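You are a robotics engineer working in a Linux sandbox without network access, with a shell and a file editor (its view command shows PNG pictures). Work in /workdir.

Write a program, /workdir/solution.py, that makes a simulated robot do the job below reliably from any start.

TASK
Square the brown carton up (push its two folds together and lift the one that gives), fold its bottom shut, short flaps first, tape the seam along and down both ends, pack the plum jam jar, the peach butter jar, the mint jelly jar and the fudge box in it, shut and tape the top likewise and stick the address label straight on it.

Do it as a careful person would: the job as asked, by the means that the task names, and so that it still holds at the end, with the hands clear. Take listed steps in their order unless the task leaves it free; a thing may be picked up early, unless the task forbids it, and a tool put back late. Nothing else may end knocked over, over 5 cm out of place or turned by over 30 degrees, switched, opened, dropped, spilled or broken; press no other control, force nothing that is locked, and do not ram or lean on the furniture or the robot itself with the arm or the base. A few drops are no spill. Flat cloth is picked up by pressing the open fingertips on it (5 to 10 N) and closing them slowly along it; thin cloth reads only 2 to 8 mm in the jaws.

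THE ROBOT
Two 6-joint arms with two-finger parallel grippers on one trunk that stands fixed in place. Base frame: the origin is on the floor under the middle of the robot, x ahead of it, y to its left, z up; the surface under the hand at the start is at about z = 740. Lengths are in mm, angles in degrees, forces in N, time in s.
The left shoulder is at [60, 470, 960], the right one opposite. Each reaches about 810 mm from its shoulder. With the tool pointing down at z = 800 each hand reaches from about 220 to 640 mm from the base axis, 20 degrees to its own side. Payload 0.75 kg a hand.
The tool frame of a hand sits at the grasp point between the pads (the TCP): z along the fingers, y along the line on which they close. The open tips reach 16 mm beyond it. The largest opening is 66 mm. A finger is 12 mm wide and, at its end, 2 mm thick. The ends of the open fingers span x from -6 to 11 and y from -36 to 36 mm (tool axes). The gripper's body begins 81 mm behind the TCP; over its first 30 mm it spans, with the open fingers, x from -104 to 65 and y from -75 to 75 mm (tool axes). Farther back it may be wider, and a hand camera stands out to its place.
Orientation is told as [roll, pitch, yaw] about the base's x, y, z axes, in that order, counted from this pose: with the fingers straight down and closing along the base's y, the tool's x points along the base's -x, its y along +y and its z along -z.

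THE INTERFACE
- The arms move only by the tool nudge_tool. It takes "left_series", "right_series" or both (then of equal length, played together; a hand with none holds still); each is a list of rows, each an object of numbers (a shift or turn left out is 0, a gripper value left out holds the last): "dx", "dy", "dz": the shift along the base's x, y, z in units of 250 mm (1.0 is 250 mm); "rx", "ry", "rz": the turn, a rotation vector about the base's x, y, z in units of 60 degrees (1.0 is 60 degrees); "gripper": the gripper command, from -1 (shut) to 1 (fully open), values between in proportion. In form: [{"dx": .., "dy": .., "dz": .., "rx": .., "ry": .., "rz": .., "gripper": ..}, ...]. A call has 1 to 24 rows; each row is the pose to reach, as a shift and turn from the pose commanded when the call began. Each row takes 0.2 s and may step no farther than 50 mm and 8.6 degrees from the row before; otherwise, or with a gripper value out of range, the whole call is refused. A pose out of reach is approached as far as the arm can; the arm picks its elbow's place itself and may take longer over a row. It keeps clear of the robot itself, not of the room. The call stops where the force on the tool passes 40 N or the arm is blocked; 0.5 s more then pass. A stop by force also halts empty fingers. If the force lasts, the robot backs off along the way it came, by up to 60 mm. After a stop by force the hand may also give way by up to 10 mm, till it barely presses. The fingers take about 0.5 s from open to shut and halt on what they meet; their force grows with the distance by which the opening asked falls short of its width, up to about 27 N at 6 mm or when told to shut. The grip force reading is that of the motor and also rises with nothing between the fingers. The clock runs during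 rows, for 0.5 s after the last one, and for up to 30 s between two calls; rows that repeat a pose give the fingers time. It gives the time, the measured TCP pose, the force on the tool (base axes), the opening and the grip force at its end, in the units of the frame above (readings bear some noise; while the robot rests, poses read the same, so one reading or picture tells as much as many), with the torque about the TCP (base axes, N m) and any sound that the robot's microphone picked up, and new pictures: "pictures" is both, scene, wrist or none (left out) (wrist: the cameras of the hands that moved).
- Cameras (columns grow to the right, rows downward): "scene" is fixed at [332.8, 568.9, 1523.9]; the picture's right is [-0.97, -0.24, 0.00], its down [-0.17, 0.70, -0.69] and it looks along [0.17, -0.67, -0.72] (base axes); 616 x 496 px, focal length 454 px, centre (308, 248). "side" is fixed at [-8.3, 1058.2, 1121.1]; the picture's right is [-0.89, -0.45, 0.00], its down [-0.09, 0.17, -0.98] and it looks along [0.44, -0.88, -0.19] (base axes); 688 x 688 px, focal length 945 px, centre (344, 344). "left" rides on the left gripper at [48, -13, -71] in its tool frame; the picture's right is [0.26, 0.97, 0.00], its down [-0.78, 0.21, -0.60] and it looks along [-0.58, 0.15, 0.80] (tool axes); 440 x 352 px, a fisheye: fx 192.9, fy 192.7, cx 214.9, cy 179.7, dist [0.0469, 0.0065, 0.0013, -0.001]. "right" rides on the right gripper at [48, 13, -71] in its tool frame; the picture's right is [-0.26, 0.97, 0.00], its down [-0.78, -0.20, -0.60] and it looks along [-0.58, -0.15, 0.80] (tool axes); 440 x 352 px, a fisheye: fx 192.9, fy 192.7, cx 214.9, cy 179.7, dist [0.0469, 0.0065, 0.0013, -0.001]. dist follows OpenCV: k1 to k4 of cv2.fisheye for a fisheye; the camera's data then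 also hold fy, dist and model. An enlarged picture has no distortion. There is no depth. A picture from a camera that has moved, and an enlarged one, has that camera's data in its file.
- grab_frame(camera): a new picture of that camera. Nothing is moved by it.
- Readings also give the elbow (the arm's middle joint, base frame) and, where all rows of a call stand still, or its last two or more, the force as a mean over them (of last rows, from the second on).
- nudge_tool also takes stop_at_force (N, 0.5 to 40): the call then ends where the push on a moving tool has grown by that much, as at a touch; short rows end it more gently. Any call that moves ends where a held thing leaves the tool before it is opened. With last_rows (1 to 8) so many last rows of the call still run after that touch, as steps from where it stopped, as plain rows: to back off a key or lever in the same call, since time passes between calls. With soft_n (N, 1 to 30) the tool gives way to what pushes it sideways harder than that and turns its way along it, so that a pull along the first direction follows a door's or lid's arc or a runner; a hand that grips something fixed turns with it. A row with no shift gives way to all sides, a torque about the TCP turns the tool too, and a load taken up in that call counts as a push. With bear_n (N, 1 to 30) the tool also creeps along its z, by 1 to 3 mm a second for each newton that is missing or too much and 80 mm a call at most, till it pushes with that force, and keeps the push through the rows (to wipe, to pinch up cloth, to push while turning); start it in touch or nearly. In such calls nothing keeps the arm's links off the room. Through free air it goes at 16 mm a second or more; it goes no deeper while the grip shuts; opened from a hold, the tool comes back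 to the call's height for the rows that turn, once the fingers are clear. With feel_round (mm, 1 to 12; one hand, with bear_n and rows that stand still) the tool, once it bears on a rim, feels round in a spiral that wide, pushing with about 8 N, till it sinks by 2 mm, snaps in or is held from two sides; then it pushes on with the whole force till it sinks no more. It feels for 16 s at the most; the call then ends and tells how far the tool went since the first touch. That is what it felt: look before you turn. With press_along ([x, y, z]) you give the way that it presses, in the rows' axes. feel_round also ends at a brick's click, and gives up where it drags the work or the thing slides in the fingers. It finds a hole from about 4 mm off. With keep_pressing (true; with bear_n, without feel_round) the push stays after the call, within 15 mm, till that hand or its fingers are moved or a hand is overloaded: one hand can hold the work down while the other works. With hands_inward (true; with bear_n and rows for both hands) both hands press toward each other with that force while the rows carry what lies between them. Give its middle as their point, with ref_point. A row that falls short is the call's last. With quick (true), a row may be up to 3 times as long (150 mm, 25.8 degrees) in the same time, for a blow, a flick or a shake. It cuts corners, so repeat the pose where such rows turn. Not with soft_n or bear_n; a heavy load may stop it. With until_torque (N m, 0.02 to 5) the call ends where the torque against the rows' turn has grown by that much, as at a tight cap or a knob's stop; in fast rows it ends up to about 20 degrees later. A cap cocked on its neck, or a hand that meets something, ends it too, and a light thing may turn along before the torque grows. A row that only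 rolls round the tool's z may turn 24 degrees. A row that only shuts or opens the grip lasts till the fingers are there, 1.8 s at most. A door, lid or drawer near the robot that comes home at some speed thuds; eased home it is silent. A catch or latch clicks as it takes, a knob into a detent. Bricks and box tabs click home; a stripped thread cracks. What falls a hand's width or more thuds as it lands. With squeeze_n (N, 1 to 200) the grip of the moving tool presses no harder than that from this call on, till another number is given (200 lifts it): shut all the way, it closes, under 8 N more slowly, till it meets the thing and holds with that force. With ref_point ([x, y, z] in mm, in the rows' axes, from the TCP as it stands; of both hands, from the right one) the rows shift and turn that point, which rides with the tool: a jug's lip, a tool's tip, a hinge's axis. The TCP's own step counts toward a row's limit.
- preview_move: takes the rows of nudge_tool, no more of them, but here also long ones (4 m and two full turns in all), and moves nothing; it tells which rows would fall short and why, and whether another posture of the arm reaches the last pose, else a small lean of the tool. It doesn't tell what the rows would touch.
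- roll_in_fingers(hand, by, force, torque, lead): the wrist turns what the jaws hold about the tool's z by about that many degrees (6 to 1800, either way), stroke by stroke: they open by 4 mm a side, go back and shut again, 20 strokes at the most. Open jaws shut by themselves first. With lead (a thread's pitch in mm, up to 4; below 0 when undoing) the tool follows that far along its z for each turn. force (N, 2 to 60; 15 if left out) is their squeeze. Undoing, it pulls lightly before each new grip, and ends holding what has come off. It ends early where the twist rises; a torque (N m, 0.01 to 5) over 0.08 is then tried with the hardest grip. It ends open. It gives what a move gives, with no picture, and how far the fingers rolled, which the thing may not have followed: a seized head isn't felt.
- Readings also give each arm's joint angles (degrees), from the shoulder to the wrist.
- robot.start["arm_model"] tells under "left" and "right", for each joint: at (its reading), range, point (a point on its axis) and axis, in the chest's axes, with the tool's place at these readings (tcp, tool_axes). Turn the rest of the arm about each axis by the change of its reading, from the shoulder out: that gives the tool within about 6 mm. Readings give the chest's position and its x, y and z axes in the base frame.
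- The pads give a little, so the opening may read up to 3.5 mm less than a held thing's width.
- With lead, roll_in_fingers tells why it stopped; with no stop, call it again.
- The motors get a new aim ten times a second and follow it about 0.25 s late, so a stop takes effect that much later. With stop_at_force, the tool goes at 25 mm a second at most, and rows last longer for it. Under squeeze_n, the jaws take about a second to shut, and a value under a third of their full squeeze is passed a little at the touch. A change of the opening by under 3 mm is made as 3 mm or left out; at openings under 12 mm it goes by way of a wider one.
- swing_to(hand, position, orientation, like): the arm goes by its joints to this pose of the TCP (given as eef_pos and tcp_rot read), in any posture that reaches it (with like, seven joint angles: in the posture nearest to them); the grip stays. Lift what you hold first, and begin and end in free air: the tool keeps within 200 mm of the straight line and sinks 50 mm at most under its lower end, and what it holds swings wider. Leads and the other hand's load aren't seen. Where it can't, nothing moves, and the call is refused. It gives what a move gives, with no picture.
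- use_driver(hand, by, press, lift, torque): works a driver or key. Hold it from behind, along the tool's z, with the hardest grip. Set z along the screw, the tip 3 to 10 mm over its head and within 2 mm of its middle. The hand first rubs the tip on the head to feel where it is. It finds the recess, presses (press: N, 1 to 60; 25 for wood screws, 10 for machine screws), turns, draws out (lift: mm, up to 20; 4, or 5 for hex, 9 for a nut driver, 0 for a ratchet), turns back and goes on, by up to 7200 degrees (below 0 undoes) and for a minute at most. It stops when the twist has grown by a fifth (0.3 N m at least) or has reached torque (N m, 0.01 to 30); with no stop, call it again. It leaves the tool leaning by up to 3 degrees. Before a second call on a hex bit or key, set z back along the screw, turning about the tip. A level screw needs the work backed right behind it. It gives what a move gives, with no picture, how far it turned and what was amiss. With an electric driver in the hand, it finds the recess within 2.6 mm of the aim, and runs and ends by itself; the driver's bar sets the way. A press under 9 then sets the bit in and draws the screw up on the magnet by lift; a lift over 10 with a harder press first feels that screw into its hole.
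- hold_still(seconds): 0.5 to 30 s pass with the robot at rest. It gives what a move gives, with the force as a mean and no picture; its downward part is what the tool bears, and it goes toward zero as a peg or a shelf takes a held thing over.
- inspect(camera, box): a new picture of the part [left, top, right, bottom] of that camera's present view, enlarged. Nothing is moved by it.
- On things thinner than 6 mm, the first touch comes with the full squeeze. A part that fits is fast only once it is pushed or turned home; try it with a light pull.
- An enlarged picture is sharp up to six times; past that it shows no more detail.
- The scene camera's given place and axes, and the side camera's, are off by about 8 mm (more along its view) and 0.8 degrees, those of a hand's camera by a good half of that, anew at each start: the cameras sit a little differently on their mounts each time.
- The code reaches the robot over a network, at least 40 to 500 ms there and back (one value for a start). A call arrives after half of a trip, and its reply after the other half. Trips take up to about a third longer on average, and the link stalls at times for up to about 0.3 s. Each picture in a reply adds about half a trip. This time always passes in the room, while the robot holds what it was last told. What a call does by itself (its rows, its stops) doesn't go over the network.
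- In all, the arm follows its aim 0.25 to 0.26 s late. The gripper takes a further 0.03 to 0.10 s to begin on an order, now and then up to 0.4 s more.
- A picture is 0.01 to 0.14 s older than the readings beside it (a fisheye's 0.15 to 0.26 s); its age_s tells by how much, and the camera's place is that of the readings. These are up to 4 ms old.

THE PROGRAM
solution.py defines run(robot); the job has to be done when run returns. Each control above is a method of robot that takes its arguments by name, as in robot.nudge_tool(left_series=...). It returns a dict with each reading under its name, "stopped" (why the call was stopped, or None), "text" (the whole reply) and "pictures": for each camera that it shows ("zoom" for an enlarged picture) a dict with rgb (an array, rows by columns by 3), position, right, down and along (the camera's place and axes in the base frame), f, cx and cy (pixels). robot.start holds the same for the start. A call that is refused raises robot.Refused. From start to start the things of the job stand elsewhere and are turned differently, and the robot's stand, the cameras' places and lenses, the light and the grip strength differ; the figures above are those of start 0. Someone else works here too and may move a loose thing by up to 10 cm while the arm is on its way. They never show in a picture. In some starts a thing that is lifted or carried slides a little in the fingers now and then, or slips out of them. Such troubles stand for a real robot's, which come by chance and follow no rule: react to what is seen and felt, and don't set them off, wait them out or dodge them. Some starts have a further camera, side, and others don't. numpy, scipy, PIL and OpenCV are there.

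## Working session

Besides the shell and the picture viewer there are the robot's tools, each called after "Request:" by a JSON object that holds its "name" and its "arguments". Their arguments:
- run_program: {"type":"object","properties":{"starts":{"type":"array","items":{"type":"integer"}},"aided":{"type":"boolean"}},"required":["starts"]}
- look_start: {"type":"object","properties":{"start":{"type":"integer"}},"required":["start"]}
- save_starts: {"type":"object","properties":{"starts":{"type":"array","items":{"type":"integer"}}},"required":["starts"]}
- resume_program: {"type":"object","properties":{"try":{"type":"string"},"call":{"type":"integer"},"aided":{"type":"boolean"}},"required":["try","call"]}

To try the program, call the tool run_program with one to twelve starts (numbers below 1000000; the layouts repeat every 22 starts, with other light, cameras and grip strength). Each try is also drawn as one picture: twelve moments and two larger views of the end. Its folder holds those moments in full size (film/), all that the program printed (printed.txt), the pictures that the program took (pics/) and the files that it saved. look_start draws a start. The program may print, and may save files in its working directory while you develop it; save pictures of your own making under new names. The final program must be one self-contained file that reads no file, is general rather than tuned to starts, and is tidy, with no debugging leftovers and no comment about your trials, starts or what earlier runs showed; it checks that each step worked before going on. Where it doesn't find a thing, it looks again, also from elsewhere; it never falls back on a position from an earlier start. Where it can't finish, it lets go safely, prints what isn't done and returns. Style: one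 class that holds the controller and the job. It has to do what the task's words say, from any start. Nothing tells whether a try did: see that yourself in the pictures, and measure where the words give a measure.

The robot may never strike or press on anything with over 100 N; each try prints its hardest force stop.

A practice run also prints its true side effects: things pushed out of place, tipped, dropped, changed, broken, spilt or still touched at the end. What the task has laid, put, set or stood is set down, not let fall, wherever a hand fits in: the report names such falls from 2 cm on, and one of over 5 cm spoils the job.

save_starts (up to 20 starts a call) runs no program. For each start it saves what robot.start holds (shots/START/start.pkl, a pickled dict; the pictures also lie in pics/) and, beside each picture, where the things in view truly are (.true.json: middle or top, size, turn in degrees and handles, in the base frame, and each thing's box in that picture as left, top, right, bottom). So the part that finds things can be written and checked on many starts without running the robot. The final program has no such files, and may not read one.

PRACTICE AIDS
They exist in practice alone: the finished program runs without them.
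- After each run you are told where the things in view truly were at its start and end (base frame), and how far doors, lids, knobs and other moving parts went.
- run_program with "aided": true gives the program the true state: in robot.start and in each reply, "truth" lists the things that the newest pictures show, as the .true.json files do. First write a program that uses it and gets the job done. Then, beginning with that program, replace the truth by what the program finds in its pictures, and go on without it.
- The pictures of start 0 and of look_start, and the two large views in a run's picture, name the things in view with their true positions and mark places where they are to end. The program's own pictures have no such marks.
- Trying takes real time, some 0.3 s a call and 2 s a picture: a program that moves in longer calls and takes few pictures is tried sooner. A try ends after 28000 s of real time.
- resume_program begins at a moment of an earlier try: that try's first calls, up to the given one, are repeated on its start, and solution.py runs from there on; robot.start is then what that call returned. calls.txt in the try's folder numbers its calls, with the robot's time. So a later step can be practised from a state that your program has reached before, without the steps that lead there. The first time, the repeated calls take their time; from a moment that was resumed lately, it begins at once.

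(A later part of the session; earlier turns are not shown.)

```bash
cd /workdir && cat exp/chaos.py exp/dev.py mk rs exp/r1.py lg st
```

```text
import random
class Chaos(Dev):
    """lets go at random moments of carrying"""
    def __init__(b,robot):
        super().__init__(robot); b.rnd=random.Random(int(sum(robot.start['left_eef_pos'])*10)+SEED)
        jars=b.rnd.sample(list(ITEMS),3)
        b.armed={GUN:b.rnd.uniform(0,1),**{j:b.rnd.uniform(0,1) for j in jars}}; b.gone=0.; b.gunstep='top'
    def move(b,speed=150.,turn=35.,hold=0,options=None,**paths):
        name,side=b.held or (None,None)
        if name in b.armed and side in paths and not b.lost and (name!=GUN or b.step==b.gunstep) and b.step!='lane':
            total=(1000 if name==GUN else 800)*b.armed[name]+30; at=b.goal(side)
            for i,w in enumerate(paths[side]):
                d=apart(at,w)[0]
                if b.gone+d>total:
                    p=blend(at,w,(total-b.gone)/d); q=blend(at,w,min(1,(total-b.gone+speed*.25)/d)); del b.armed[name]; b.gone=0
                    log('CHAOS',name,p[0].round(),[f.name for f in traceback.extract_stack()][-5:-1])
                    with contextlib.suppress(Mishap): Dev.move(b,speed,turn,2,None,**{side:list(paths[side][:i])+[p,q+(min(66,b.opening(side)+16),)]})
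                    b.restart_from_readings(*SIGN); raise Slipped('the held thing left the tool')
                b.gone+=d; at=w
        elif not b.held: b.gone=0
        Dev.move(b,speed,turn,hold,options,**paths)
    def search(b,name,*a):
        try: return super().search(name,*a)
        finally:
            t=b.truth.get(TN.get(name,name))
            if b.lost and t: log('   true',b.own(t['centre']).round(),t['yaw'],t['tilt'])
    def retrieve(b):
        b.state('lost'+b.lost[0][:4]); b.snap('scene'); super().retrieve(); log('RETRIEVED')
SEED=0
def run(robot): Chaos(robot).run_steps()

import pickle, base64, json, time, zlib, traceback
np.set_printoptions(precision=1, suppress=True, linewidth=170)
V=vec; K=tuple(SIGN.items()); TN={GUN:'red tape gun'}
class Tap:
    def __init__(s,r,b): s.r,s.b=r,b
    def __getattr__(s,n):
        f=getattr(s.r,n)
        if n in('start','Refused'): return f
        def g(**k):
            o=f(**k)
            if o.get('pictures'): s.b.note(o)
            return o
        return g
def log(*a):
    with open('log.txt','a') as f: print(' '.join(' '.join(map(str,a)).split()),file=f)
class Dev(CartonPacker):
    SPY=()
    SKIP=('robot','reply','truth','fresh','views','saved')
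    def __init__(self, robot):
        if 'left_eef_pos' not in robot.start: robot.start.update(robot.hold_still(seconds=.5))
        self.truth={}; self.fresh={}; self.saved=[]; self.step=''
        super().__init__(Tap(robot,self)); self.note(robot.start)
        if ST: self.__dict__.update(pickle.loads(zlib.decompress(base64.b64decode(ST)))); self.seen_at=None
    def state(self, tag):
        d={k:v for k,v in self.__dict__.items() if k not in self.SKIP}
        with open('state.txt','a') as f: f.write(json.dumps([tag,self.reply['time'],base64.b64encode(zlib.compress(pickle.dumps(d))).decode()])+'\n')
    def note(self, r):
        t=r.get('truth') or []
        if isinstance(t,dict): t=t['things']
        self.fresh={x['name']:x for x in t}; self.truth.update(self.fresh)
    def look(self,side):
        v=super().look(side); self.saved.append(dict(v,truth=dict(self.fresh),step=self.step,time=self.reply['time'],things=dict(self.things),by=traceback.extract_stack()[-2].name)); return v
    def plan_rows(self, paths, speed, turn):
        for s in paths:
            m=max(reach(s,*w[:2]) for w in paths[s])
            if m>604: log('  ! far',s,round(m))
        rows=super().plan_rows(paths,speed,turn)
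        for s in paths:
            q=min((r[s][0] for r in rows),key=joint_room)
            if joint_room(q)<1: log('  ! limit',s,q)
            if min(abs(r[s][0][4]) for r in rows)<8: log('  ! singular',s)
        return rows
    def extra(self):
        x=[l[:110] for l in self.reply['text'].split('\n') if l and not l.startswith(('left_','right_','time','chest')) and 'joints allow' not in l and 'stops so far' not in l and not (l.startswith('heard') and self.payload['right']>.4 and 'thud' not in l)]
        if x: log('  !',[f.name+':%d'%f.lineno for f in traceback.extract_stack() if f.name not in('go','move','both','shift','grip','extra','swing','swing_joints','run_steps','call','carry','lower','rise','let_go','roll')][-1],x)
    def call(self,*a,**k):
        super().call(*a,**k); self.extra()
    def trace(self, *tag):
        if self.SPY and self.step in self.SPY and not str(tag[0]).startswith(('!','room','floor','dragged')):
            self.zoom('scene',V(*self.things[CARTON][0][:2],830),260); t=self.fresh
            if CARTON in t: c,a=carton_truth(t,self.shape,self.things[CARTON][1]); tag+=('C',c[:2].round(),a,'t%g'%t[CARTON]['tilt'])
            if self.step=='open': tag+=tuple('w%.0f'%(180-x['now'] if 'back' in n else x['now']) for n,x in t.items() if n.endswith('wall'))[:1]
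        if str(tag[0]).startswith('! '): return log(*tag)
        log(*tag,*['| %s e%s F%s o%.0f'%(s[0],np.round(self.pose(s)[0]-self.goal(s)[0]).astype(int),np.round(self.force(s)).astype(int),self.opening(s)) for s in SIGN])
    def snap(self, cam): return self.robot.grab_frame(camera=cam)
    def zoom(self, cam, p, half):
        c=self.cams.get(cam)
        if not c: return
        d=np.asarray(p,float)-c['position']; z=d@c['along']
        u=c['cx']+c['f']*(d@c['right'])/z; v=c['cy']+c['f']*(d@c['down'])/z; h=c['f']*half/z; H,W=2*c['cy'],2*c['cx']; hw=h*W/H
        return self.robot.inspect(camera=cam,box=[int(max(0,u-hw)),int(max(0,v-h)),int(min(W,u+hw)),int(min(H,v+h))])
    def angles(self,t): return ' '.join('%s=%g'%(''.join(w[0] for w in n.split()[2:]),x['now']) for n,x in sorted(t.items()) if 'now' in x)
    def tape_report(b,l):
        W=rz(b.things[CARTON][1]); log(np.round(l).astype(int),'p%.1f'%b.roller_push(),'e',np.round(W.T@(b.pose('right')[0]-b.goal('right')[0])).astype(int),'F%.0f'%b.force('right')[2],''.join(s[0] for s in b.sounds))
    gauge=V(0,0,0)
    def own(b,c): return rz(b.gauge[2])@V(*c)+(*b.gauge[:2],0)
    def find_all(b,views):
        ok=super().find_all(views); t=b.truth; ns=[n for n in ITEMS+(LABEL,) if n in t]
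        if len(ns)>2:
            b.gauge=least_squares(lambda x:np.ravel([(rz(x[2])@V(*t[n]['centre'])-b.things[n][0])[:2]+x[:2] for n in ns]),V(0,0,0),loss='cauchy',f_scale=2).x
            log('gauge',b.gauge,*[n[:4]+str(np.round(b.things[n][0]-b.own(t[TN.get(n,n)]['centre']))[:2].astype(int)) for n in ITEMS+(LABEL,GUN) if TN.get(n,n) in t])
        return ok
    def calibrate(b,views):
        n=super().calibrate(views); log('inliers',n,b.errors['left'][:6],b.errors['right'][:6]); return n
    def still_there(b,n,side):
        ok=super().still_there(n,side); t=b.fresh.get(TN.get(n,n)); b.saved[-1]['name']=n
        if t: log('   err',(b.things[n][0]-b.own(t['centre']))[:2],'' if n in JARS else '%.0f'%wrap(b.things[n][1]-t['yaw']-b.gauge[2],180))
        return ok
    def find_carton(b,*shapes,**k):
        n=len(b.saved); t={}
        try: return super().find_carton(*shapes,**k)
        finally:
            for v in b.saved[n:]: t.update(v['truth']); v['shape']=b.shape; v['shapes']=shapes; v['all']=t; v['fit']=b.things[CARTON],b.bends
            if CARTON in t:
                sh,x=truth_of(b,b.saved[-1]); c=V(*x[:2],RIMS[sh]); a=x[2]
                log('   err',(rz(-a)@(b.things[CARTON][0]-c))[:2],'%.1f'%(b.things[CARTON][1]-a),'true',x[3:].round(),*[m[:4]+str(np.round(rz(-a)@(b.own(t[m]['centre'])-c)).astype(int))+str(t[m]['tilt'] or '') for m in ITEMS+(LABEL,) if m in t and np.linalg.norm(V(*t[m]['centre'])-c)<130])
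    TAGS='survey lane open stand short bottom tip1 tip2 plum peach mint fudge top label'.split()
    def run_steps(self,first=None,last=None):
        if not ST: self.cams={c:{k:v for k,v in p.items() if k!='rgb'} for c,p in self.robot.start['pictures'].items() if c in('scene','side')}
        st=list(zip(self.TAGS,self.steps())); names=self.TAGS
        try:
            for n,f in st[names.index(first or names[0]):names.index(last or names[-1])+1]:
                self.step=n; log('==',n,round(self.reply['time'])); self.achieve(*f[1:]); self.state(n)
            print('through',n,round(self.reply['time'])); log('== THROUGH',round(self.reply['time']))
        except Exception as e:
            print('FAILED in',self.step,repr(e)[:120]); log('FAILED',repr(e)[:150],[f.name+':%d'%f.lineno for f in traceback.extract_tb(e.__traceback__)][1:7]); self.snap('scene'); self.snap('left'); self.snap('right')
        finally:
            for i in range(0,len(self.saved),60): pickle.dump(dict(views=self.saved[i:i+60],errors=self.errors,tint=self.table_tint,gauge=self.gauge),open('views%s.pkl'%(i//60 or ''),'wb'))
    FAR=False
    def seal(b,shape,shut):
        ok=super().seal(shape,shut)
        if ok and b.FAR: b.far_look()
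        return ok
    def far_look(b):
        c,yaw=b.things[CARTON]; rot=hand(yaw+135,50); eye=c+rz(yaw)@V(101,0,-30)-hand(yaw+135,41)[:,2]*290
        with contextlib.suppress(Mishap):
            b.swing('right',within_reach('right',(eye-rot@V(48,0,-71),rot))); b.look('right')
    def recover(self):
        self.snap('scene'); super().recover()
def truth_of(b,v):
    t=v['all']; sh=v['shape']; (c0,a0),_=v['fit']
    if CARTON not in t: return None
    c,a=carton_truth(t,sh,a0); c=Dev.own(b,c); a+=b.gauge[2]
    w=[x['now'] if 'back' not in n else 180-x['now'] for n,x in t.items() if n.endswith('wall')]
    if sh=='tube': return sh,V(*c[:2],a,90-w[0] if w else np.nan)
    if sh in('flat','lying'): return sh,V(*c[:2],a)
    f=rz(-a)@(Dev.own(b,t[CARTON]['centre'])-c); skew=0
    if w:
        skew=(90-w[0])*(-1 if sh=='upright' else 1); c=c-rz(a)@X*f[1]*math.sin(math.radians(skew))
    bends=np.full(4,np.nan)
    for n,x in t.items():
        if n.endswith('bottom flap' if sh=='inverted' else 'top flap'):
            p=rz(-a)@(Dev.own(b,x['centre'])-c)
            bends[(0 if p[1]>0 else 1) if 'front' in n or 'back' in n else (2 if p[0]<0 else 3)]=x['now']
    return sh,np.r_[c[:2],a,skew,bends]
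def carton_truth(t,shape,near):
    f=t[CARTON]; c=V(*f['centre']); a=f['yaw']+90
    if shape=='flat': return V(*c[:2],TABLE)+rz(a)@V(0,-72,0),wrap(a)
    if shape=='tube': return V(*c[:2],TABLE),wrap(a)
    if shape=='lying':
        w=[V(*x['centre']) for n,x in t.items() if n in(CARTON,CARTON+' back wall')]
        if len(w)==2: a=bearing((w[0]-w[1])[:2])+90; a=near+wrap(a-near,180); c=(w[0]+w[1])/2
        else: a=near; c=c+rz(a)@Y*74.5*np.sign((V(400,0,0)-c)@rz(a)@Y)
        c=c+rz(a)@X*36; return V(*c[:2],946),a
    up=shape=='upright'; c=c+rz(a)@X*(-74.5 if up else 74.5)
    return V(*c[:2],840 if up else 911),near+wrap(a-90-near,180)
RG=rz(180)@DOWN
def gun_truth(t,G0):
    t=t.get('red tape gun')
    if not t or 'handles' not in t: return None
    H=V(*t['handles'][0]); d=V(*t['centre'])-H
    def f(x):
        G=Rotation.from_rotvec(x).as_matrix()@G0
        return np.r_[G@V(94.3,17.2,0)-d,(math.degrees(math.acos(G[2,2]))-t['tilt'])*1.5,x*.5]
    r=least_squares(f,V(.01,.01,.01)); return H,Rotation.from_rotvec(r.x).as_matrix()@G0
def chk(tag,s,poses,kg=0,n=6):
    ps=[poses[0][:2]]+[blend(a,b,(i+1)/n) for a,b in zip(poses,poses[1:]) for i in range(n)]; o=[]
    for q in inverse(s,*ps[0]):
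        qs=[q]
        for p in ps[1:]: qs.append(min((x+360*np.round((qs[-1]-x)/360) for x in inverse(s,*p)),key=lambda x:np.abs(x-qs[-1]).sum()))
        o.append('room %d bend %d'%(min(map(joint_room,qs)),min(abs(q[4]) for q in qs)))
    print(tag,s,'reach %d load %.1f'%(max(reach(s,*p) for p in ps),max(shoulder_load(inverse(s,*p)[0],kg) for p in ps)),'| A',o[0],'| B',o[1])
#!/bin/bash
# usage: ./mk CLASS [first [last [run start tag]]]   builds a dev solution.py; prints the call number to resume from
cd /workdir; cat src/[a-y]_*.py > solution.py
python3 - "$@" >> solution.py <<'P'
import json,sys,glob
a=sys.argv[1:]+['']*6; st=None
if a[3]:
    d='/workdir/runs/%03d_start%s'%(int(a[3]),a[4])
    tag,t,st=[x for x in map(json.loads,open(d+'/state.txt')) if str(x[0])==a[5]][-1]
    n=[l.split()[0] for l in open(d+'/calls.txt') if l.split()[0].isdigit() and float(l.split()[1])<=t+.051][-1]
    print('resume',d,n,file=sys.stderr)
print('\nST=',repr(st)); print(open('/workdir/exp/dev.py').read())
print(open(a[0]).read() if a[0].endswith('.py') else 'def run(robot): %s(robot).run_steps(%r,%r)'%tuple(a[:3]))
P
python3 -c "import ast;ast.parse(open('/workdir/solution.py').read())"
#!/usr/bin/env python3
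# ./rs START:TAG | RUN/START:TAG@CALL ... : one rescue test for several resume points (chosen by the robot's time)
import json,pickle,base64,zlib,sys,glob
S={}
for a in sys.argv[1:]:
    run,a=a.split('/') if '/' in a else (90,a); a,_,call=a.partition('@')
    s,tag=a.split(':'); d='/workdir/runs/%03d_start%s'%(int(run),s); al=list(map(json.loads,open(d+'/state.txt')))
    c=pickle.loads(zlib.decompress(base64.b64decode([x for x in al if x[0]=='survey'][-1][2])))['things']['tape gun'][0]
    _,t,st=[x for x in al if x[0]==tag][-1]; C=[l.split() for l in open(d+'/calls.txt') if l.split()[0].isdigit()]
    if call: t=[float(l[1]) for l in C if l[0]==call][0]; tag='held'
    n=[l[0] for l in C if float(l[1])<=t+.051][-1]
    print(a,n,end='; '); S[t]=st,(float(c[0]),float(c[1])),tag
src=''.join(open(f).read() for f in sorted(glob.glob('/workdir/src/[a-y]_*.py')))
open('/workdir/solution.py','w').write(src+'\nST=None\nSTS=%r\n'%S+open('/workdir/exp/dev.py').read()+open('/workdir/exp/r1.py').read())
class R(Dev):
    def trace(b,*tag):
        if not str(tag[0]).startswith('!'):
            b.snap('scene'); t=b.fresh.get(TN.get(b.lost[0],b.lost[0])) if b.lost else None
            if t: tag+=('T',b.own(t['centre']).round(),t['yaw'],t['tilt'])
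        Dev.trace(b,*tag)
def run(robot):
    global ST
    ST,home,tag=STS[min(STS,key=lambda t:abs(t-robot.start['time']))]; name=[n for n in ITEMS+('gun',) if n.startswith(tag.replace('held','gun'))][0].replace('gun',GUN)
    b=R(robot); b.cams={}; b.step='x'; b.gun_home=b.gun_place=(V(*home,796),6)
    b.lost=name,SIDE[1 if b.things[name][0][1]>0 and name!=GUN else -1]
    if tag=='held': b.restart_from_readings(*SIGN); b.held=GUN,'right'; b.recover()
    try: b.achieve(lambda:True); b.snap('scene'); log('END',home,*[b.truth[TN.get(name,name)][k] for k in('centre','yaw','tilt')])
    except Exception as e: log('FAILED',repr(e),traceback.format_exc()[-600:]); b.snap('scene')
    finally: pickle.dump(dict(views=b.saved,errors=b.errors,tint=b.table_tint,gauge=b.gauge),open('views.pkl','wb'))
#!/bin/bash
# usage: ./lg run start [from-step [width]]
f=/workdir/runs/$(printf %03d $1)_start$2/log.txt
sed -n "/^== ${3:-}/,\$p" $f | grep -v '^File\|^\^\|^~\|^self\.' | sed 's/\[ /[/g; s/brown carton//g' | cut -c1-${4:-170}
#!/usr/bin/env python3
# usage: ./st run  -> one compact line per start
import sys,glob,re
for d in sorted(glob.glob('/workdir/runs/%03d_start*'%int(sys.argv[1])),key=lambda d:int(d.split('start')[1])):
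    s=int(d.split('start')[1]); o=[]; step=''
    try: L=open(d+'/log.txt').read().split('\n')
    except FileNotFoundError: print(s,'no log'); continue
    n={}
    for l in L:
        if l.startswith('== '): step=l.split()[1]; t=l.split()[-1]
        elif 'MISHAP' in l: o.append(step+':'+l[9:75])
        elif l.startswith('FAILED'): o.append(step+':'+l[:190])
        elif l.startswith('! blocked'): o.append(step+':blocked')
        elif 'thud' in l: o.append(step+':thud')
        elif 'out of reach' in l: o.append(step+':reach@'+l.split()[1].split(':')[0])
        elif l.startswith(('! taped','! stuck')): o.append(l[2:40] if 'taped' in l or float(l.split()[2])>.4 else '')
        elif l.startswith(('gave','creased','! searched','dragged')): k=l.strip('! ').split()[0]; n[k]=n.get(k,0)+1
    print(s,'L%d'%(s%22),step,t,' '.join('%s%d'%(k[:2],v) for k,v in n.items()),'|','; '.join(x for x in o if x))
```

```bash
cd /workdir && for s in 204 213 211 215 218; do echo "#### $s"; grep -n -A40 'CHAOS' runs/107_start$s/log.txt | grep -v '^--' | tail -22 | cut -c1-190; done
```

```text
#### 204
168-! seen mint jelly jar 0.69 [2. 1. 0.] 0
169-err [-0.6 -0.2]
170-picked mint jelly jar 15.0 0 | l e[-2 1 0] F[ 0 -1 0] o66 | r e[1 1 1] F[-1 0 3] o51
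171-in | l e[-1 1 2] F[ 1 -1 0] o66 | r e[-2 -1 -1] F[ 1 1 -1] o51
172-down | l e[-1 1 2] F[ 0 -1 -1] o66 | r e[-1 0 1] F[ 0 -1 2] o51
173-== fudge 843
174-! carton upright [405.9 -2.4 -22.9 -0.7] [ 2. -3. 0. 3.] 0.8
175-err [0.8 1.1] 0.6 true [-2. -1. -0. -0. 0.] plum[-55 -33 -60] peac[ 57 -35 -60] mint[-60 34 -60]
176-! seen fudge box 0.87 [0. 1. 0.] 0.0
177-err [0. 0.6] 0
178-! seen fudge box 0.88 [0. 0. 0.] 0.0
179-err [0. 0.6] 0
180-picked fudge box 14.5 0 | l e[1 1 2] F[0 0 0] o66 | r e[1 0 0] F[-3 1 2] o44
181:CHAOS fudge box [ 457. -178. 985.] ['put_in', 'carry_over', 'carry', 'go']
182-! carry_over:1475 ['heard: thud']
183-! MISHAP the held thing left the tool
184-! searched fudge box 0.33 [-174. 78. -191.5] 120.0
185-! searched fudge box 0.34 [ -77. -66. -191.5] 1.5
186-! searched fudge box 0.33 [ 88. 174. -191.5] 73.0
187-! searched fudge box 0.32 [-125.8 254.7 -191.5] 51.5
188-true [ 376. -123. 762.] -132.0 90
189-FAILED Unfinished('the fudge box was not found again') ['achieve:2179', 'retrieve:2394', 'retrieve:2138', 'search:2389', 'search:1069']
#### 213
205-! seen mint jelly jar 0.71 [0. 0. 0.] 0
206-err [-0.2 0.1]
207-picked mint jelly jar 30.0 0 | l e[-1 -1 -6] F[-1 1 1] o66 | r e[-1 1 -1] F[-6 -2 0] o51
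208-in | l e[-1 -1 -7] F[-1 0 0] o66 | r e[-1 -1 -1] F[1 0 0] o51
209-down | l e[-1 -2 -7] F[0 1 0] o66 | r e[-1 -1 0] F[-1 -1 1] o51
210-== fudge 1124
211-! carton upright [412. -26.8 -24.4 0.2] [ 2. 2. -1. 3.] 0.76
212-err [2.4 0.9] -0.7 true [-1. -1. 1. -0. 0.] plum[-48 -38 -60] peac[-59 39 -60] mint[ 59 37 -60]
213-! seen fudge box 0.87 [ 0. 0. 40.] 0.0
214-err [0.5 0.1] 1
215-! seen fudge box 0.86 [0. 1. 0.] 0.0
216-err [0.5 0.1] 1
217-picked fudge box 0.0 0 | l e[-1 -1 0] F[0 0 0] o66 | r e[ 1 1 -2] F[-3 0 2] o44
218:CHAOS fudge box [ 472. -155. 985.] ['put_in', 'carry_over', 'carry', 'go']
219-! carry_over:1475 ['heard: thud']
220-! MISHAP the held thing left the tool
221-! searched fudge box 0.32 [ 59. -112. -189.1] 53.0
222-! searched fudge box 0.33 [ 58. -112. -189.1] 53.0
223-! searched fudge box 0.34 [ 58. -112. -189.1] 53.0
224-! searched fudge box 0.3 [-187.4 46.8 -189.1] 113.0
225-true [ 528. -228. 760.] 53.0 180
226-FAILED Unfinished('the fudge box was not found again') ['achieve:2179', 'retrieve:2394', 'retrieve:2138', 'search:2389', 'search:1069']
#### 211
119:CHAOS plum jam jar [ 499. 217. 1005.] ['put_in', 'carry_over', 'carry', 'go']
120-! carry_over:1475 ['heard: thud']
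121-! MISHAP the held thing left the tool
122-! searched plum jam jar 0.19 [ -83. 122. -185.4] 0
123-! searched plum jam jar 0.3 [-118. -159. -185.4] 0
124-! searched plum jam jar 0.3 [-118. -159. -185.4] 0
125-! fallen 0.4 lying [450.3 65.4 766. ] -129.82410042803258
126-! searched plum jam jar 0.34 [ -97. 222.9 -185.4] 0
127-! fallen 0.47 lying [450.4 71.6 773. ] -113.81029225371606
128-true [600. 436. 773.] -57.0 0
129-FAILED Unfinished('the plum jam jar was not found again') ['achieve:2179', 'retrieve:2394', 'retrieve:2138', 'search:2389', 'search:1069']
#### 215
137-! take_hold:1992 ['the left wrist leant on something, up to 22 N']
138-! settle:468 ['the left wrist leant on something, up to 32 N', 'hardest press of base, trunk or arm so far: 32 N']
139-! settle:468 ['the left wrist leant on something, up to 33 N', 'hardest press of base, trunk or arm so far: 33 N']
140-! blocked ['left']
141-! take_hold:1994 ['the left wrist leant on something, up to 30 N', 'hardest press of base, trunk or arm so far: 33 N', 'stopped in row 5 (left hand): the arm was blocked (hand on somethi
142-! MISHAP stopped in row 5 (left hand): the arm was blocked (hand on something outside); the commanded pose is now the measured one
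143-! back_off:566 ['hardest press of base, trunk or arm so far: 33 N']
144-! back_off:567 ['hardest press of base, trunk or arm so far: 33 N']
145-! back_off:572 ['the left wrist leant on something, up to 4 N', 'hardest press of base, trunk or arm so far: 33 N']
146-! back_off:572 ['hardest press of base, trunk or arm so far: 33 N']
147-! back_off:566 ['hardest press of base, trunk or arm so far: 33 N']
148-! back_off:567 ['hardest press of base, trunk or arm so far: 33 N']
149-! back_off:572 ['hardest press of base, trunk or arm so far: 33 N']
150-! back_off:572 ['hardest press of base, trunk or arm so far: 33 N']
151-! search:1054 ['hardest press of base, trunk or arm so far: 33 N']
152-! search:1055 ['hardest press of base, trunk or arm so far: 33 N']
153-! look:577 ['hardest press of base, trunk or arm so far: 33 N']
154-! searched plum jam jar 0.32 [-55. -96. 40.] -87.66534300119076
155-! search:1054 ['hardest press of base, trunk or arm so far: 33 N']
156-! search:1055 ['hardest press of base, trunk or arm so far: 33 N']
157-! look:577 ['hardest press of base, trunk or arm so far: 33 N']
158-! searched plum jam jar 0.31 [ -60. -115. 40.] -87.66534300119076
#### 218
138-! carton upright [407.8 -4.7 -22.8 -0. ] [2. 9. 1. 6.] 0.87
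139-err [3.4 2.4] -0.5 true [-0. 1. -0. 0. 0.]
140-! seen plum jam jar 0.73 [-3. 3. 0.] 0
141-err [-3.6 4.3]
142-! seen plum jam jar 0.57 [-5. 2. 0.] 0
143-err [-3.6 4.3]
144-picked plum jam jar -30.0 0 | l e[1 0 1] F[-2 0 2] o48 | r e[-1 2 -5] F[-1 -1 1] o66
145-! carry_over:1475 ['heard: thud', 'stopped in row 7 (left hand): the held thing left the tool; the commanded pose is now the measured one']
146-! MISHAP stopped in row 7 (left hand): the held thing left the tool; the commanded pose is now the measured one
147-! searched plum jam jar 0.28 [ -76. -42. -181.8] 0
148-! searched plum jam jar 0.28 [-139. -130. -181.8] 0
149-! searched plum jam jar 0.3 [ -72. -85. -181.8] 0
150-! fallen 0.62 lying [524.8 435.8 766. ] 166.77970067632828
151-true [522. 434. 766.] -104.0 90
152-! rescue left 64 [ 0.5 -0.3 -0.8] [-0. -0.8 -0.5] [600. 420. 740.]
153-down | l e[ 1 -2 -1] F[-6 -3 -1] o51 | r e[-2 -2 0] F[1 0 0] o66
154-! searched plum jam jar 0.78 [ 0. -6. 66.] 0
155-true [601. 413. 773.] 21.0 0
156-RETRIEVED
157-! carton upright [407.4 -4.3 -22.6 -0.2] [2. 7. 2. 5.] 0.87
158-err [2.9 2.7] -0.3 true [-0. 1. -0. 0. 0.]
159-! seen plum jam jar 0.73 [-3. 3. 0.] 0
```

```bash
cd /workdir && grep -h CHAOS runs/107_start*/log.txt | cut -c1-150; echo; grep -l 'left the tool' runs/0[789]*/log.txt runs/106*/log.txt 2>/dev/null | while read f; do echo $f $(grep -B0 'MISHAP.*left the tool\|MISHAP.*slipped' $f | cut -c1-90 | head -3); done; ls runs | cut -d_ -f1 | uniq -c | tail -32 | tr '\n' ' '
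```

```text
CHAOS plum jam jar [600. 560. 869.] ['pack', 'set_aside', 'carry', 'go']
CHAOS peach butter jar [ 580. 347. 1005.] ['put_in', 'carry_over', 'carry', 'go']
CHAOS fudge box [ 457. -178. 985.] ['put_in', 'carry_over', 'carry', 'go']
CHAOS plum jam jar [ 419. 23. 1005.] ['put_in', 'carry_over', 'carry', 'go']
CHAOS plum jam jar [ 499. 217. 1005.] ['put_in', 'carry_over', 'carry', 'go']
CHAOS plum jam jar [596. 399. 877.] ['put_in', 'carry_over', 'carry', 'go']
CHAOS peach butter jar [404. -66. 844.] ['pack', 'put_in', 'carry', 'go']
CHAOS plum jam jar [ 445. 36. 1005.] ['put_in', 'carry_over', 'carry', 'go']
CHAOS mint jelly jar [426. 6. 984.] ['pack', 'put_in', 'carry', 'go']
CHAOS fudge box [ 472. -155. 985.] ['put_in', 'carry_over', 'carry', 'go']
CHAOS plum jam jar [396. -37. 987.] ['pack', 'put_in', 'carry', 'go']
CHAOS peach butter jar [ 573. 502. 1005.] ['put_in', 'carry_over', 'carry', 'go']
CHAOS fudge box [ 481. -149. 985.] ['put_in', 'carry_over', 'carry', 'go']
CHAOS tape gun [ 457. -298. 1075.] ['tape_seam', 'start_strip', 'roll', 'go']
CHAOS plum jam jar [ 550. 234. 1005.] ['put_in', 'carry_over', 'carry', 'go']
CHAOS peach butter jar [ 399. -1. 1005.] ['put_in', 'carry_over', 'carry', 'go']
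CHAOS plum jam jar [397. -38. 950.] ['pack', 'put_in', 'carry', 'go']
CHAOS peach butter jar [399. -45. 995.] ['pack', 'put_in', 'carry', 'go']
CHAOS plum jam jar [595. 431. 918.] ['put_in', 'carry_over', 'carry', 'go']

runs/070_start2/log.txt
runs/076_start2/log.txt
runs/077_start0/log.txt
runs/077_start2/log.txt
runs/077_start5/log.txt
runs/077_start9/log.txt
runs/079_start11/log.txt
runs/079_start12/log.txt
runs/079_start14/log.txt
runs/079_start3/log.txt
runs/079_start5/log.txt
runs/079_start7/log.txt
runs/079_start9/log.txt
runs/080_start1/log.txt
runs/080_start13/log.txt
runs/080_start5/log.txt
runs/081_start10/log.txt
runs/081_start11/log.txt
runs/081_start13/log.txt
runs/081_start14/log.txt
runs/081_start15/log.txt
runs/081_start18/log.txt
runs/081_start6/log.txt
runs/082_start18/log.txt
runs/084_start50/log.txt
runs/084_start52/log.txt
runs/084_start56/log.txt
runs/084_start62/log.txt
runs/086_start132/log.txt
runs/086_start133/log.txt
runs/086_start134/log.txt ! MISHAP stopped in row 7 (right hand): the held thing left the tool; the commanded pose i
runs/086_start136/log.txt
runs/086_start139/log.txt
runs/086_start141/log.txt
runs/086_start148/log.txt
runs/086_start149/log.txt
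runs/086_start152/log.txt
runs/086_start153/log.txt ! MISHAP stopped in row 4 (right hand): the held thing left the tool; the commanded pose i
runs/086_start50/log.txt
runs/088_start154/log.txt
runs/088_start157/log.txt
runs/088_start159/log.txt ! MISHAP stopped in row 4 (left hand): the held thing left the tool; the commanded pose is
runs/088_start161/log.txt
runs/088_start164/log.txt
runs/088_start165/log.txt
runs/088_start167/log.txt ! MISHAP stopped in row 1 (left hand): the held thing left the tool; the commanded pose is
runs/088_start168/log.txt
runs/088_start169/log.txt
runs/088_start171/log.txt
runs/088_start173/log.txt
runs/090_start111/log.txt
runs/090_start112/log.txt
runs/094_start117/log.txt ! MISHAP stopped (right hand): the held thing left the tool; the commanded pose is now the
runs/106_start200/log.txt ! MISHAP the held thing left the tool
runs/106_start201/log.txt ! MISHAP the held thing left the tool
runs/106_start202/log.txt ! MISHAP the held thing left the tool
runs/106_start203/log.txt ! MISHAP the held thing left the tool
runs/106_start205/log.txt ! MISHAP the held thing left the tool
runs/106_start206/log.txt ! MISHAP the held thing left the tool
runs/106_start207/log.txt
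runs/106_start208/log.txt ! MISHAP the held thing left the tool
runs/106_start209/log.txt ! MISHAP the held thing left the tool
      1 076       6 077       1 078       8 079       3 080       8 081       1 082       1 083       4 084      12 085      12 086       1 087      12 088      12 089      10 090       1 091       1 092       1 093       1 094       1 095       1 096       1 097       1 098       1 099       1 100       1 101       1 102       1 103       1 104       1 105      10 106      10 107 
```

```bash
cd /workdir && grep -H 'stopped.*left the tool' runs/08[4-9]*/log.txt runs/10[67]*/log.txt | grep -v MISHAP | cut -c1-170; grep -il 'slip\|left the tool' runs/089*/*.txt; ls runs/107_start211; tail -25 runs/107_start211/printed.txt | cut -c1-200
```

```text
runs/084_start50/log.txt:! crease:1245 ['stopped in row 3 (left hand): the held thing left the tool; the commanded pose is now the measured one']
runs/084_start50/log.txt:! crease:1245 ['stopped in row 3 (left hand): the held thing left the tool; the commanded pose is now the measured one']
runs/084_start50/log.txt:! crease:1245 ['stopped in row 2 (left hand): the held thing left the tool; the commanded pose is now the measured one']
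runs/084_start52/log.txt:! crease:1245 ['stopped in row 3 (right hand): the held thing left the tool; the commanded pose is now the measured one']
runs/084_start52/log.txt:! crease:1245 ['stopped in row 2 (right hand): the held thing left the tool; the commanded pose is now the measured one']
runs/084_start52/log.txt:! crease:1245 ['stopped in row 2 (right hand): the held thing left the tool; the commanded pose is now the measured one']
runs/084_start56/log.txt:! crease:1245 ['stopped in row 3 (right hand): the held thing left the tool; the commanded pose is now the measured one']
runs/084_start56/log.txt:! crease:1245 ['stopped in row 2 (right hand): the held thing left the tool; the commanded pose is now the measured one']
runs/084_start56/log.txt:! crease:1245 ['stopped in row 2 (right hand): the held thing left the tool; the commanded pose is now the measured one']
runs/084_start62/log.txt:! crease:1245 ['stopped in row 3 (left hand): the held thing left the tool; the commanded pose is now the measured one']
runs/084_start62/log.txt:! crease:1245 ['stopped in row 3 (left hand): the held thing left the tool; the commanded pose is now the measured one']
runs/084_start62/log.txt:! crease:1245 ['stopped in row 2 (left hand): the held thing left the tool; the commanded pose is now the measured one']
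runs/086_start132/log.txt:! crease:1253 ['stopped in row 3 (left hand): the held thing left the tool; the commanded pose is now the measured one']
runs/086_start132/log.txt:! crease:1253 ['stopped in row 3 (right hand): the held thing left the tool; the commanded pose is now the measured one']
runs/086_start133/log.txt:! crease:1253 ['stopped in row 3 (left hand): the held thing left the tool; the commanded pose is now the measured one']
runs/086_start133/log.txt:! crease:1253 ['stopped in row 3 (right hand): the held thing left the tool; the commanded pose is now the measured one']
runs/086_start133/log.txt:! crease:1253 ['stopped in row 1 (left hand): the held thing left the tool; the commanded pose is now the measured one']
runs/086_start134/log.txt:! crease:1253 ['stopped in row 3 (right hand): the held thing left the tool; the commanded pose is now the measured one']
runs/086_start134/log.txt:! crease:1253 ['stopped in row 3 (right hand): the held thing left the tool; the commanded pose is now the measured one']
runs/086_start134/log.txt:! crease:1253 ['stopped in row 2 (right hand): the held thing left the tool; the commanded pose is now the measured one']
runs/086_start134/log.txt:! start_strip:1764 ['heard: thud', 'stopped in row 7 (right hand): the held thing left the tool; the commanded pose is now the measured one']
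runs/086_start136/log.txt:! crease:1253 ['stopped in row 4 (right hand): the held thing left the tool; the commanded pose is now the measured one']
runs/086_start136/log.txt:! crease:1253 ['stopped in row 2 (left hand): the held thing left the tool; the commanded pose is now the measured one']
runs/086_start136/log.txt:! crease:1253 ['stopped in row 2 (right hand): the held thing left the tool; the commanded pose is now the measured one']
runs/086_start139/log.txt:! crease:1253 ['stopped in row 3 (left hand): the held thing left the tool; the commanded pose is now the measured one']
runs/086_start139/log.txt:! crease:1253 ['stopped in row 2 (left hand): the held thing left the tool; the commanded pose is now the measured one']
runs/086_start139/log.txt:! crease:1253 ['stopped in row 3 (left hand): the held thing left the tool; the commanded pose is now the measured one']
runs/086_start141/log.txt:! crease:1253 ['stopped in row 3 (right hand): the held thing left the tool; the commanded pose is now the measured one']
runs/086_start141/log.txt:! crease:1253 ['stopped in row 3 (left hand): the held thing left the tool; the commanded pose is now the measured one']
runs/086_start148/log.txt:! crease:1253 ['stopped in row 3 (right hand): the held thing left the tool; the commanded pose is now the measured one']
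runs/086_start148/log.txt:! crease:1253 ['stopped in row 3 (right hand): the held thing left the tool; the commanded pose is now the measured one']
runs/086_start149/log.txt:! crease:1253 ['stopped in row 3 (right hand): the held thing left the tool; the commanded pose is now the measured one']
runs/086_start149/log.txt:! crease:1253 ['stopped in row 2 (right hand): the held thing left the tool; the commanded pose is now the measured one']
runs/086_start149/log.txt:! crease:1253 ['stopped in row 2 (left hand): the held thing left the tool; the commanded pose is now the measured one']
runs/086_start152/log.txt:! crease:1253 ['stopped in row 3 (left hand): the held thing left the tool; the commanded pose is now the measured one']
runs/086_start152/log.txt:! crease:1253 ['stopped in row 3 (left hand): the held thing left the tool; the commanded pose is now the measured one']
runs/086_start153/log.txt:! crease:1253 ['stopped in row 3 (left hand): the held thing left the tool; the commanded pose is now the measured one']
runs/086_start153/log.txt:! crease:1253 ['stopped in row 3 (left hand): the held thing left the tool; the commanded pose is now the measured one']
runs/086_start153/log.txt:! crease:1253 ['stopped in row 2 (right hand): the held thing left the tool; the commanded pose is now the measured one']
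runs/086_start153/log.txt:! carry_over:1379 ['stopped in row 4 (right hand): the held thing left the tool; the commanded pose is now the measured one']
runs/086_start50/log.txt:! crease:1253 ['stopped in row 3 (right hand): the held thing left the tool; the commanded pose is now the measured one']
runs/086_start50/log.txt:! crease:1253 ['stopped in row 3 (left hand): the held thing left the tool; the commanded pose is now the measured one']
runs/086_start50/log.txt:! crease:1253 ['stopped in row 1 (left hand): the held thing left the tool; the commanded pose is now the measured one']
runs/088_start154/log.txt:! crease:1255 ['stopped in row 3 (right hand): the held thing left the tool; the commanded pose is now the measured one']
runs/088_start154/log.txt:! crease:1255 ['stopped in row 3 (right hand): the held thing left the tool; the commanded pose is now the measured one']
runs/088_start154/log.txt:! crease:1255 ['stopped in row 2 (right hand): the held thing left the tool; the commanded pose is now the measured one']
runs/088_start157/log.txt:! crease:1255 ['stopped in row 3 (right hand): the held thing left the tool; the commanded pose is now the measured one']
runs/088_start157/log.txt:! crease:1255 ['stopped in row 3 (right hand): the held thing left the tool; the commanded pose is now the measured one']
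runs/088_start157/log.txt:! crease:1255 ['stopped in row 1 (right hand): the held thing left the tool; the commanded pose is now the measured one']
runs/088_start159/log.txt:! crease:1255 ['stopped in row 3 (left hand): the held thing left the tool; the commanded pose is now the measured one']
runs/088_start159/log.txt:! crease:1255 ['stopped in row 2 (left hand): the held thing left the tool; the commanded pose is now the measured one']
runs/088_start159/log.txt:! crease:1255 ['stopped in row 1 (left hand): the held thing left the tool; the commanded pose is now the measured one']
runs/088_start159/log.txt:! carry_over:1381 ['stopped in row 4 (left hand): the held thing left the tool; the commanded pose is now the measured one']
runs/088_start161/log.txt:! crease:1255 ['stopped in row 3 (left hand): the held thing left the tool; the commanded pose is now the measured one']
runs/088_start161/log.txt:! crease:1255 ['stopped in row 3 (right hand): the held thing left the tool; the commanded pose is now the measured one']
runs/088_start161/log.txt:! crease:1255 ['stopped in row 2 (left hand): the held thing left the tool; the commanded pose is now the measured one']
runs/088_start164/log.txt:! crease:1255 ['stopped in row 3 (right hand): the held thing left the tool; the commanded pose is now the measured one']
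runs/088_start164/log.txt:! crease:1255 ['stopped in row 3 (left hand): the held thing left the tool; the commanded pose is now the measured one']
runs/088_start164/log.txt:! crease:1255 ['stopped in row 2 (left hand): the held thing left the tool; the commanded pose is now the measured one']
runs/088_start165/log.txt:! crease:1255 ['stopped in row 3 (left hand): the held thing left the tool; the commanded pose is now the measured one']
runs/088_start165/log.txt:! crease:1255 ['stopped in row 3 (right hand): the held thing left the tool; the commanded pose is now the measured one']
runs/088_start167/log.txt:! carry_over:1381 ['heard: thud', 'stopped in row 1 (left hand): the held thing left the tool; the commanded pose is now the measured one']
runs/088_start167/log.txt:! crease:1255 ['stopped in row 3 (right hand): the held thing left the tool; the commanded pose is now the measured one']
runs/088_start167/log.txt:! crease:1255 ['stopped in row 4 (right hand): the held thing left the tool; the commanded pose is now the measured one']
runs/088_start168/log.txt:! crease:1255 ['stopped in row 2 (left hand): the held thing left the tool; the commanded pose is now the measured one']
runs/088_start169/log.txt:! crease:1255 ['stopped in row 3 (left hand): the held thing left the tool; the commanded pose is now the measured one']
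runs/088_start169/log.txt:! crease:1255 ['stopped in row 3 (right hand): the held thing left the tool; the commanded pose is now the measured one']
runs/088_start171/log.txt:! crease:1255 ['stopped in row 3 (left hand): the held thing left the tool; the commanded pose is now the measured one']
runs/088_start171/log.txt:! crease:1255 ['stopped in row 3 (left hand): the held thing left the tool; the commanded pose is now the measured one']
runs/088_start171/log.txt:! crease:1255 ['stopped in row 2 (right hand): the held thing left the tool; the commanded pose is now the measured one']
runs/088_start173/log.txt:! crease:1255 ['stopped in row 3 (right hand): the held thing left the tool; the commanded pose is now the measured one']
runs/088_start173/log.txt:! crease:1255 ['stopped in row 3 (left hand): the held thing left the tool; the commanded pose is now the measured one']
runs/106_start200/log.txt:! crease:1329 ['stopped in row 2 (left hand): the held thing left the tool; the commanded pose is now the measured one']
runs/106_start202/log.txt:! crease:1329 ['stopped in row 2 (left hand): the held thing left the tool; the commanded pose is now the measured one']
runs/106_start202/log.txt:! crease:1329 ['stopped in row 2 (left hand): the held thing left the tool; the commanded pose is now the measured one']
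runs/106_start203/log.txt:! crease:1329 ['stopped in row 3 (right hand): the held thing left the tool; the commanded pose is now the measured one']
runs/106_start203/log.txt:! crease:1329 ['stopped in row 2 (right hand): the held thing left the tool; the commanded pose is now the measured one']
runs/106_start203/log.txt:! crease:1329 ['stopped in row 2 (left hand): the held thing left the tool; the commanded pose is now the measured one']
runs/106_start205/log.txt:! crease:1329 ['stopped in row 3 (right hand): the held thing left the tool; the commanded pose is now the measured one']
runs/106_start205/log.txt:! crease:1329 ['stopped in row 3 (left hand): the held thing left the tool; the commanded pose is now the measured one']
runs/106_start205/log.txt:! crease:1329 ['stopped in row 1 (left hand): the held thing left the tool; the commanded pose is now the measured one']
runs/106_start206/log.txt:! crease:1329 ['stopped in row 3 (right hand): the held thing left the tool; the commanded pose is now the measured one']
runs/106_start206/log.txt:! crease:1329 ['stopped in row 3 (left hand): the held thing left the tool; the commanded pose is now the measured one']
runs/106_start206/log.txt:! crease:1329 ['stopped in row 1 (left hand): the held thing left the tool; the commanded pose is now the measured one']
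runs/106_start207/log.txt:! crease:1329 ['stopped in row 3 (left hand): the held thing left the tool; the commanded pose is now the measured one']
runs/106_start207/log.txt:! crease:1329 ['stopped in row 3 (right hand): the held thing left the tool; the commanded pose is now the measured one']
runs/106_start207/log.txt:! crease:1329 ['stopped in row 2 (right hand): the held thing left the tool; the commanded pose is now the measured one']
runs/106_start208/log.txt:! crease:1329 ['stopped in row 3 (left hand): the held thing left the tool; the commanded pose is now the measured one']
runs/106_start208/log.txt:! crease:1329 ['stopped in row 3 (right hand): the held thing left the tool; the commanded pose is now the measured one']
runs/106_start209/log.txt:! crease:1329 ['stopped in row 3 (left hand): the held thing left the tool; the commanded pose is now the measured one']
runs/106_start209/log.txt:! crease:1329 ['stopped in row 3 (left hand): the held thing left the tool; the commanded pose is now the measured one']
runs/107_start204/log.txt:! crease:1341 ['stopped in row 3 (left hand): the held thing left the tool; the commanded pose is now the measured one']
runs/107_start204/log.txt:! crease:1341 ['stopped in row 3 (left hand): the held thing left the tool; the commanded pose is now the measured one']
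runs/107_start204/log.txt:! crease:1341 ['stopped in row 1 (left hand): the held thing left the tool; the commanded pose is now the measured one']
runs/107_start211/log.txt:! crease:1341 ['stopped in row 3 (right hand): the held thing left the tool; the commanded pose is now the measured one']
runs/107_start211/log.txt:! crease:1341 ['stopped in row 3 (left hand): the held thing left the tool; the commanded pose is now the measured one']
runs/107_start211/log.txt:! crease:1341 ['stopped in row 2 (right hand): the held thing left the tool; the commanded pose is now the measured one']
runs/107_start212/log.txt:! crease:1341 ['stopped in row 3 (right hand): the held thing left the tool; the commanded pose is now the measured one']
runs/107_start212/log.txt:! crease:1341 ['stopped in row 2 (left hand): the held thing left the tool; the commanded pose is now the measured one']
runs/107_start212/log.txt:! crease:1341 ['stopped in row 2 (right hand): the held thing left the tool; the commanded pose is now the measured one']
runs/107_start213/log.txt:! crease:1341 ['stopped in row 2 (right hand): the held thing left the tool; the commanded pose is now the measured one']
runs/107_start214/log.txt:! crease:1341 ['stopped in row 3 (left hand): the held thing left the tool; the commanded pose is now the measured one']
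runs/107_start214/log.txt:! crease:1341 ['stopped in row 3 (left hand): the held thing left the tool; the commanded pose is now the measured one']
runs/107_start214/log.txt:! carry_over:1475 ['stopped in row 5 (left hand): the held thing left the tool; the commanded pose is now the measured one']
runs/107_start214/log.txt:! carry_over:1475 ['heard: thud', 'stopped in row 6 (right hand): the held thing left the tool; the commanded pose is now the measured one']
runs/107_start215/log.txt:! crease:1341 ['stopped in row 3 (right hand): the held thing left the tool; the commanded pose is now the measured one']
runs/107_start215/log.txt:! crease:1341 ['stopped in row 3 (left hand): the held thing left the tool; the commanded pose is now the measured one']
runs/107_start216/log.txt:! crease:1341 ['stopped in row 3 (left hand): the held thing left the tool; the commanded pose is now the measured one']
runs/107_start216/log.txt:! crease:1341 ['stopped in row 3 (left hand): the held thing left the tool; the commanded pose is now the measured one']
runs/107_start216/log.txt:! crease:1341 ['stopped in row 2 (left hand): the held thing left the tool; the commanded pose is now the measured one']
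runs/107_start217/log.txt:! crease:1341 ['stopped in row 3 (left hand): the held thing left the tool; the commanded pose is now the measured one']
runs/107_start217/log.txt:! crease:1341 ['stopped in row 3 (left hand): the held thing left the tool; the commanded pose is now the measured one']
runs/107_start217/log.txt:! crease:1341 ['stopped in row 1 (left hand): the held thing left the tool; the commanded pose is now the measured one']
runs/107_start218/log.txt:! carry_over:1475 ['heard: thud', 'stopped in row 7 (left hand): the held thing left the tool; the commanded pose is now the measured one']
calls.txt
film
film.png
log.txt
pics
printed.txt
solution.py
state.txt
views.pkl
views1.pkl
FAILED in plum Unfinished('the plum jam jar was not found again')
```

```bash
cd /workdir && for s in 210 212 216 217 215; do echo "#### $s"; grep -v 'hardest press' runs/107_start$s/log.txt | grep  'CHAOS\|rescue\|fallen\|^true\|RETRIEVED\|MISHAP' | head -14 | cut -c1-130; done
```

```text
#### 210
CHAOS plum jam jar [ 419. 23. 1005.] ['put_in', 'carry_over', 'carry', 'go']
! MISHAP the held thing left the tool
true [428. 14. 776.] -61.0 0
! rescue right 98 [ 0.4 0.2 -0.9] [ 0.4 0.2 -0.9] [ 640. -220. 740.]
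! MISHAP the plum jam jar was not gripped
true [429. 12. 776.] -60.0 0
! rescue right 109 [ 0.4 0.2 -0.9] [ 0.4 0.2 -0.9] [ 640. -220. 740.]
! MISHAP stopped in row 3 (right hand): the force on the tool passed its limit at 40 N (the readings are from after the stop); the
true [422. -31. 776.] -75.0 0
! rescue left 107 [ 0.2 -0.4 -0.9] [ 0.4 0.2 -0.9] [620. 300. 740.]
! MISHAP a pose was out of reach
true [422. -31. 776.] -75.0 0
! rescue left 98 [ 0.2 -0.4 -0.9] [ 0.4 0.2 -0.9] [620. 300. 740.]
! MISHAP stopped in row 7 (left hand): the force on the tool passed its limit at 40 N (the readings are from after the stop) (hand
#### 212
CHAOS plum jam jar [596. 399. 877.] ['put_in', 'carry_over', 'carry', 'go']
! MISHAP the held thing left the tool
true [598. 402. 773.] -117.0 0
RETRIEVED
CHAOS peach butter jar [404. -66. 844.] ['pack', 'put_in', 'carry', 'go']
! MISHAP the held thing left the tool
true [402. -67. 778.] 47.0 5
! rescue right 127 [-0. -0.2 -1. ] [ 0.2 0.1 -1. ] [ 620. -260. 740.]
! MISHAP a pose was out of reach
true [402. -67. 778.] 47.0 5
! rescue right 127 [-0. -0.2 -1. ] [ 0.2 0.1 -1. ] [ 620. -260. 740.]
! MISHAP a pose was out of reach
true [402. -67. 778.] 47.0 5
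! rescue right 127 [-0. -0.2 -1. ] [ 0.2 0.1 -1. ] [ 620. -260. 740.]
#### 216
CHAOS peach butter jar [ 399. -1. 1005.] ['put_in', 'carry_over', 'carry', 'go']
! MISHAP the held thing left the tool
true [409. -27. 777.] -107.0 1
! rescue right 79 [-0.1 0.2 -1. ] [ 0.2 0. -1. ] [ 600. -560. 740.]
! MISHAP a pose was out of reach
true [409. -27. 777.] -107.0 1
! rescue right 83 [-0.1 0.2 -1. ] [ 0.2 0. -1. ] [ 600. -560. 740.]
! MISHAP a pose was out of reach
true [409. -27. 777.] -107.0 1
! rescue right 82 [-0.1 0.2 -1. ] [ 0.2 0. -1. ] [ 600. -560. 740.]
! MISHAP a pose was out of reach
true [409. -27. 777.] -107.0 1
! rescue right 82 [-0.1 0.2 -1. ] [ 0.2 0. -1. ] [ 600. -560. 740.]
! MISHAP a pose was out of reach
#### 217
CHAOS plum jam jar [397. -38. 950.] ['pack', 'put_in', 'carry', 'go']
! MISHAP the held thing left the tool
true [401. -49. 776.] -63.0 0
! rescue left 82 [-0. -0.5 -0.9] [ 0.5 -0.1 -0.9] [620. 260. 740.]
true [623. 261. 773.] 12.0 0
RETRIEVED
CHAOS peach butter jar [399. -45. 995.] ['pack', 'put_in', 'carry', 'go']
! MISHAP the held thing left the tool
true [402. -51. 776.] 153.0 0
! rescue left 125 [-0. -0.2 -1. ] [ 0.2 -0.1 -1. ] [580. 280. 740.]
! MISHAP the peach butter jar was not gripped
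! fallen 0.56 lying [386.2 -51.5 773. ] -179.4272485575239
true [400. -52. 771.] 95.0 87
! rescue left 206 [ 0. -0.5 -0.9] [-0. 0. -1.] [580. 280. 740.]
#### 215
CHAOS plum jam jar [ 550. 234. 1005.] ['put_in', 'carry_over', 'carry', 'go']
! MISHAP the held thing left the tool
! fallen 0.64 lying [418.7 69.7 773. ] 92.3255983841803
true [417. 68. 766.] -1.0 90
! rescue left 157 [-0.4 -0.9 -0.2] [-0.1 0.5 -0.9] [600. 440. 740.]
! MISHAP stopped in row 2 (left hand): the force on the tool passed its limit at 49 N (the readings are from after the stop); the 
! fallen 0.28 lying [415.1 52.6 773. ] -101.31231314782235
! fallen 0.82 lying [416.6 67.3 766. ] 87.66534300119076
true [417. 68. 766.] -1.0 90
! rescue left 162 [-0.4 -0.9 -0.2] [-0.1 0.5 -0.9] [600. 440. 740.]
! MISHAP stopped in row 5 (left hand): the arm was blocked (hand on something outside); the commanded pose is now the measured one
! fallen 0.13 None [393.1 17.1 780. ] 8.19570657962663
! fallen 0.82 lying [416.4 67.4 766. ] 87.5613149832904
true [417. 68. 766.] -1.0 90
```

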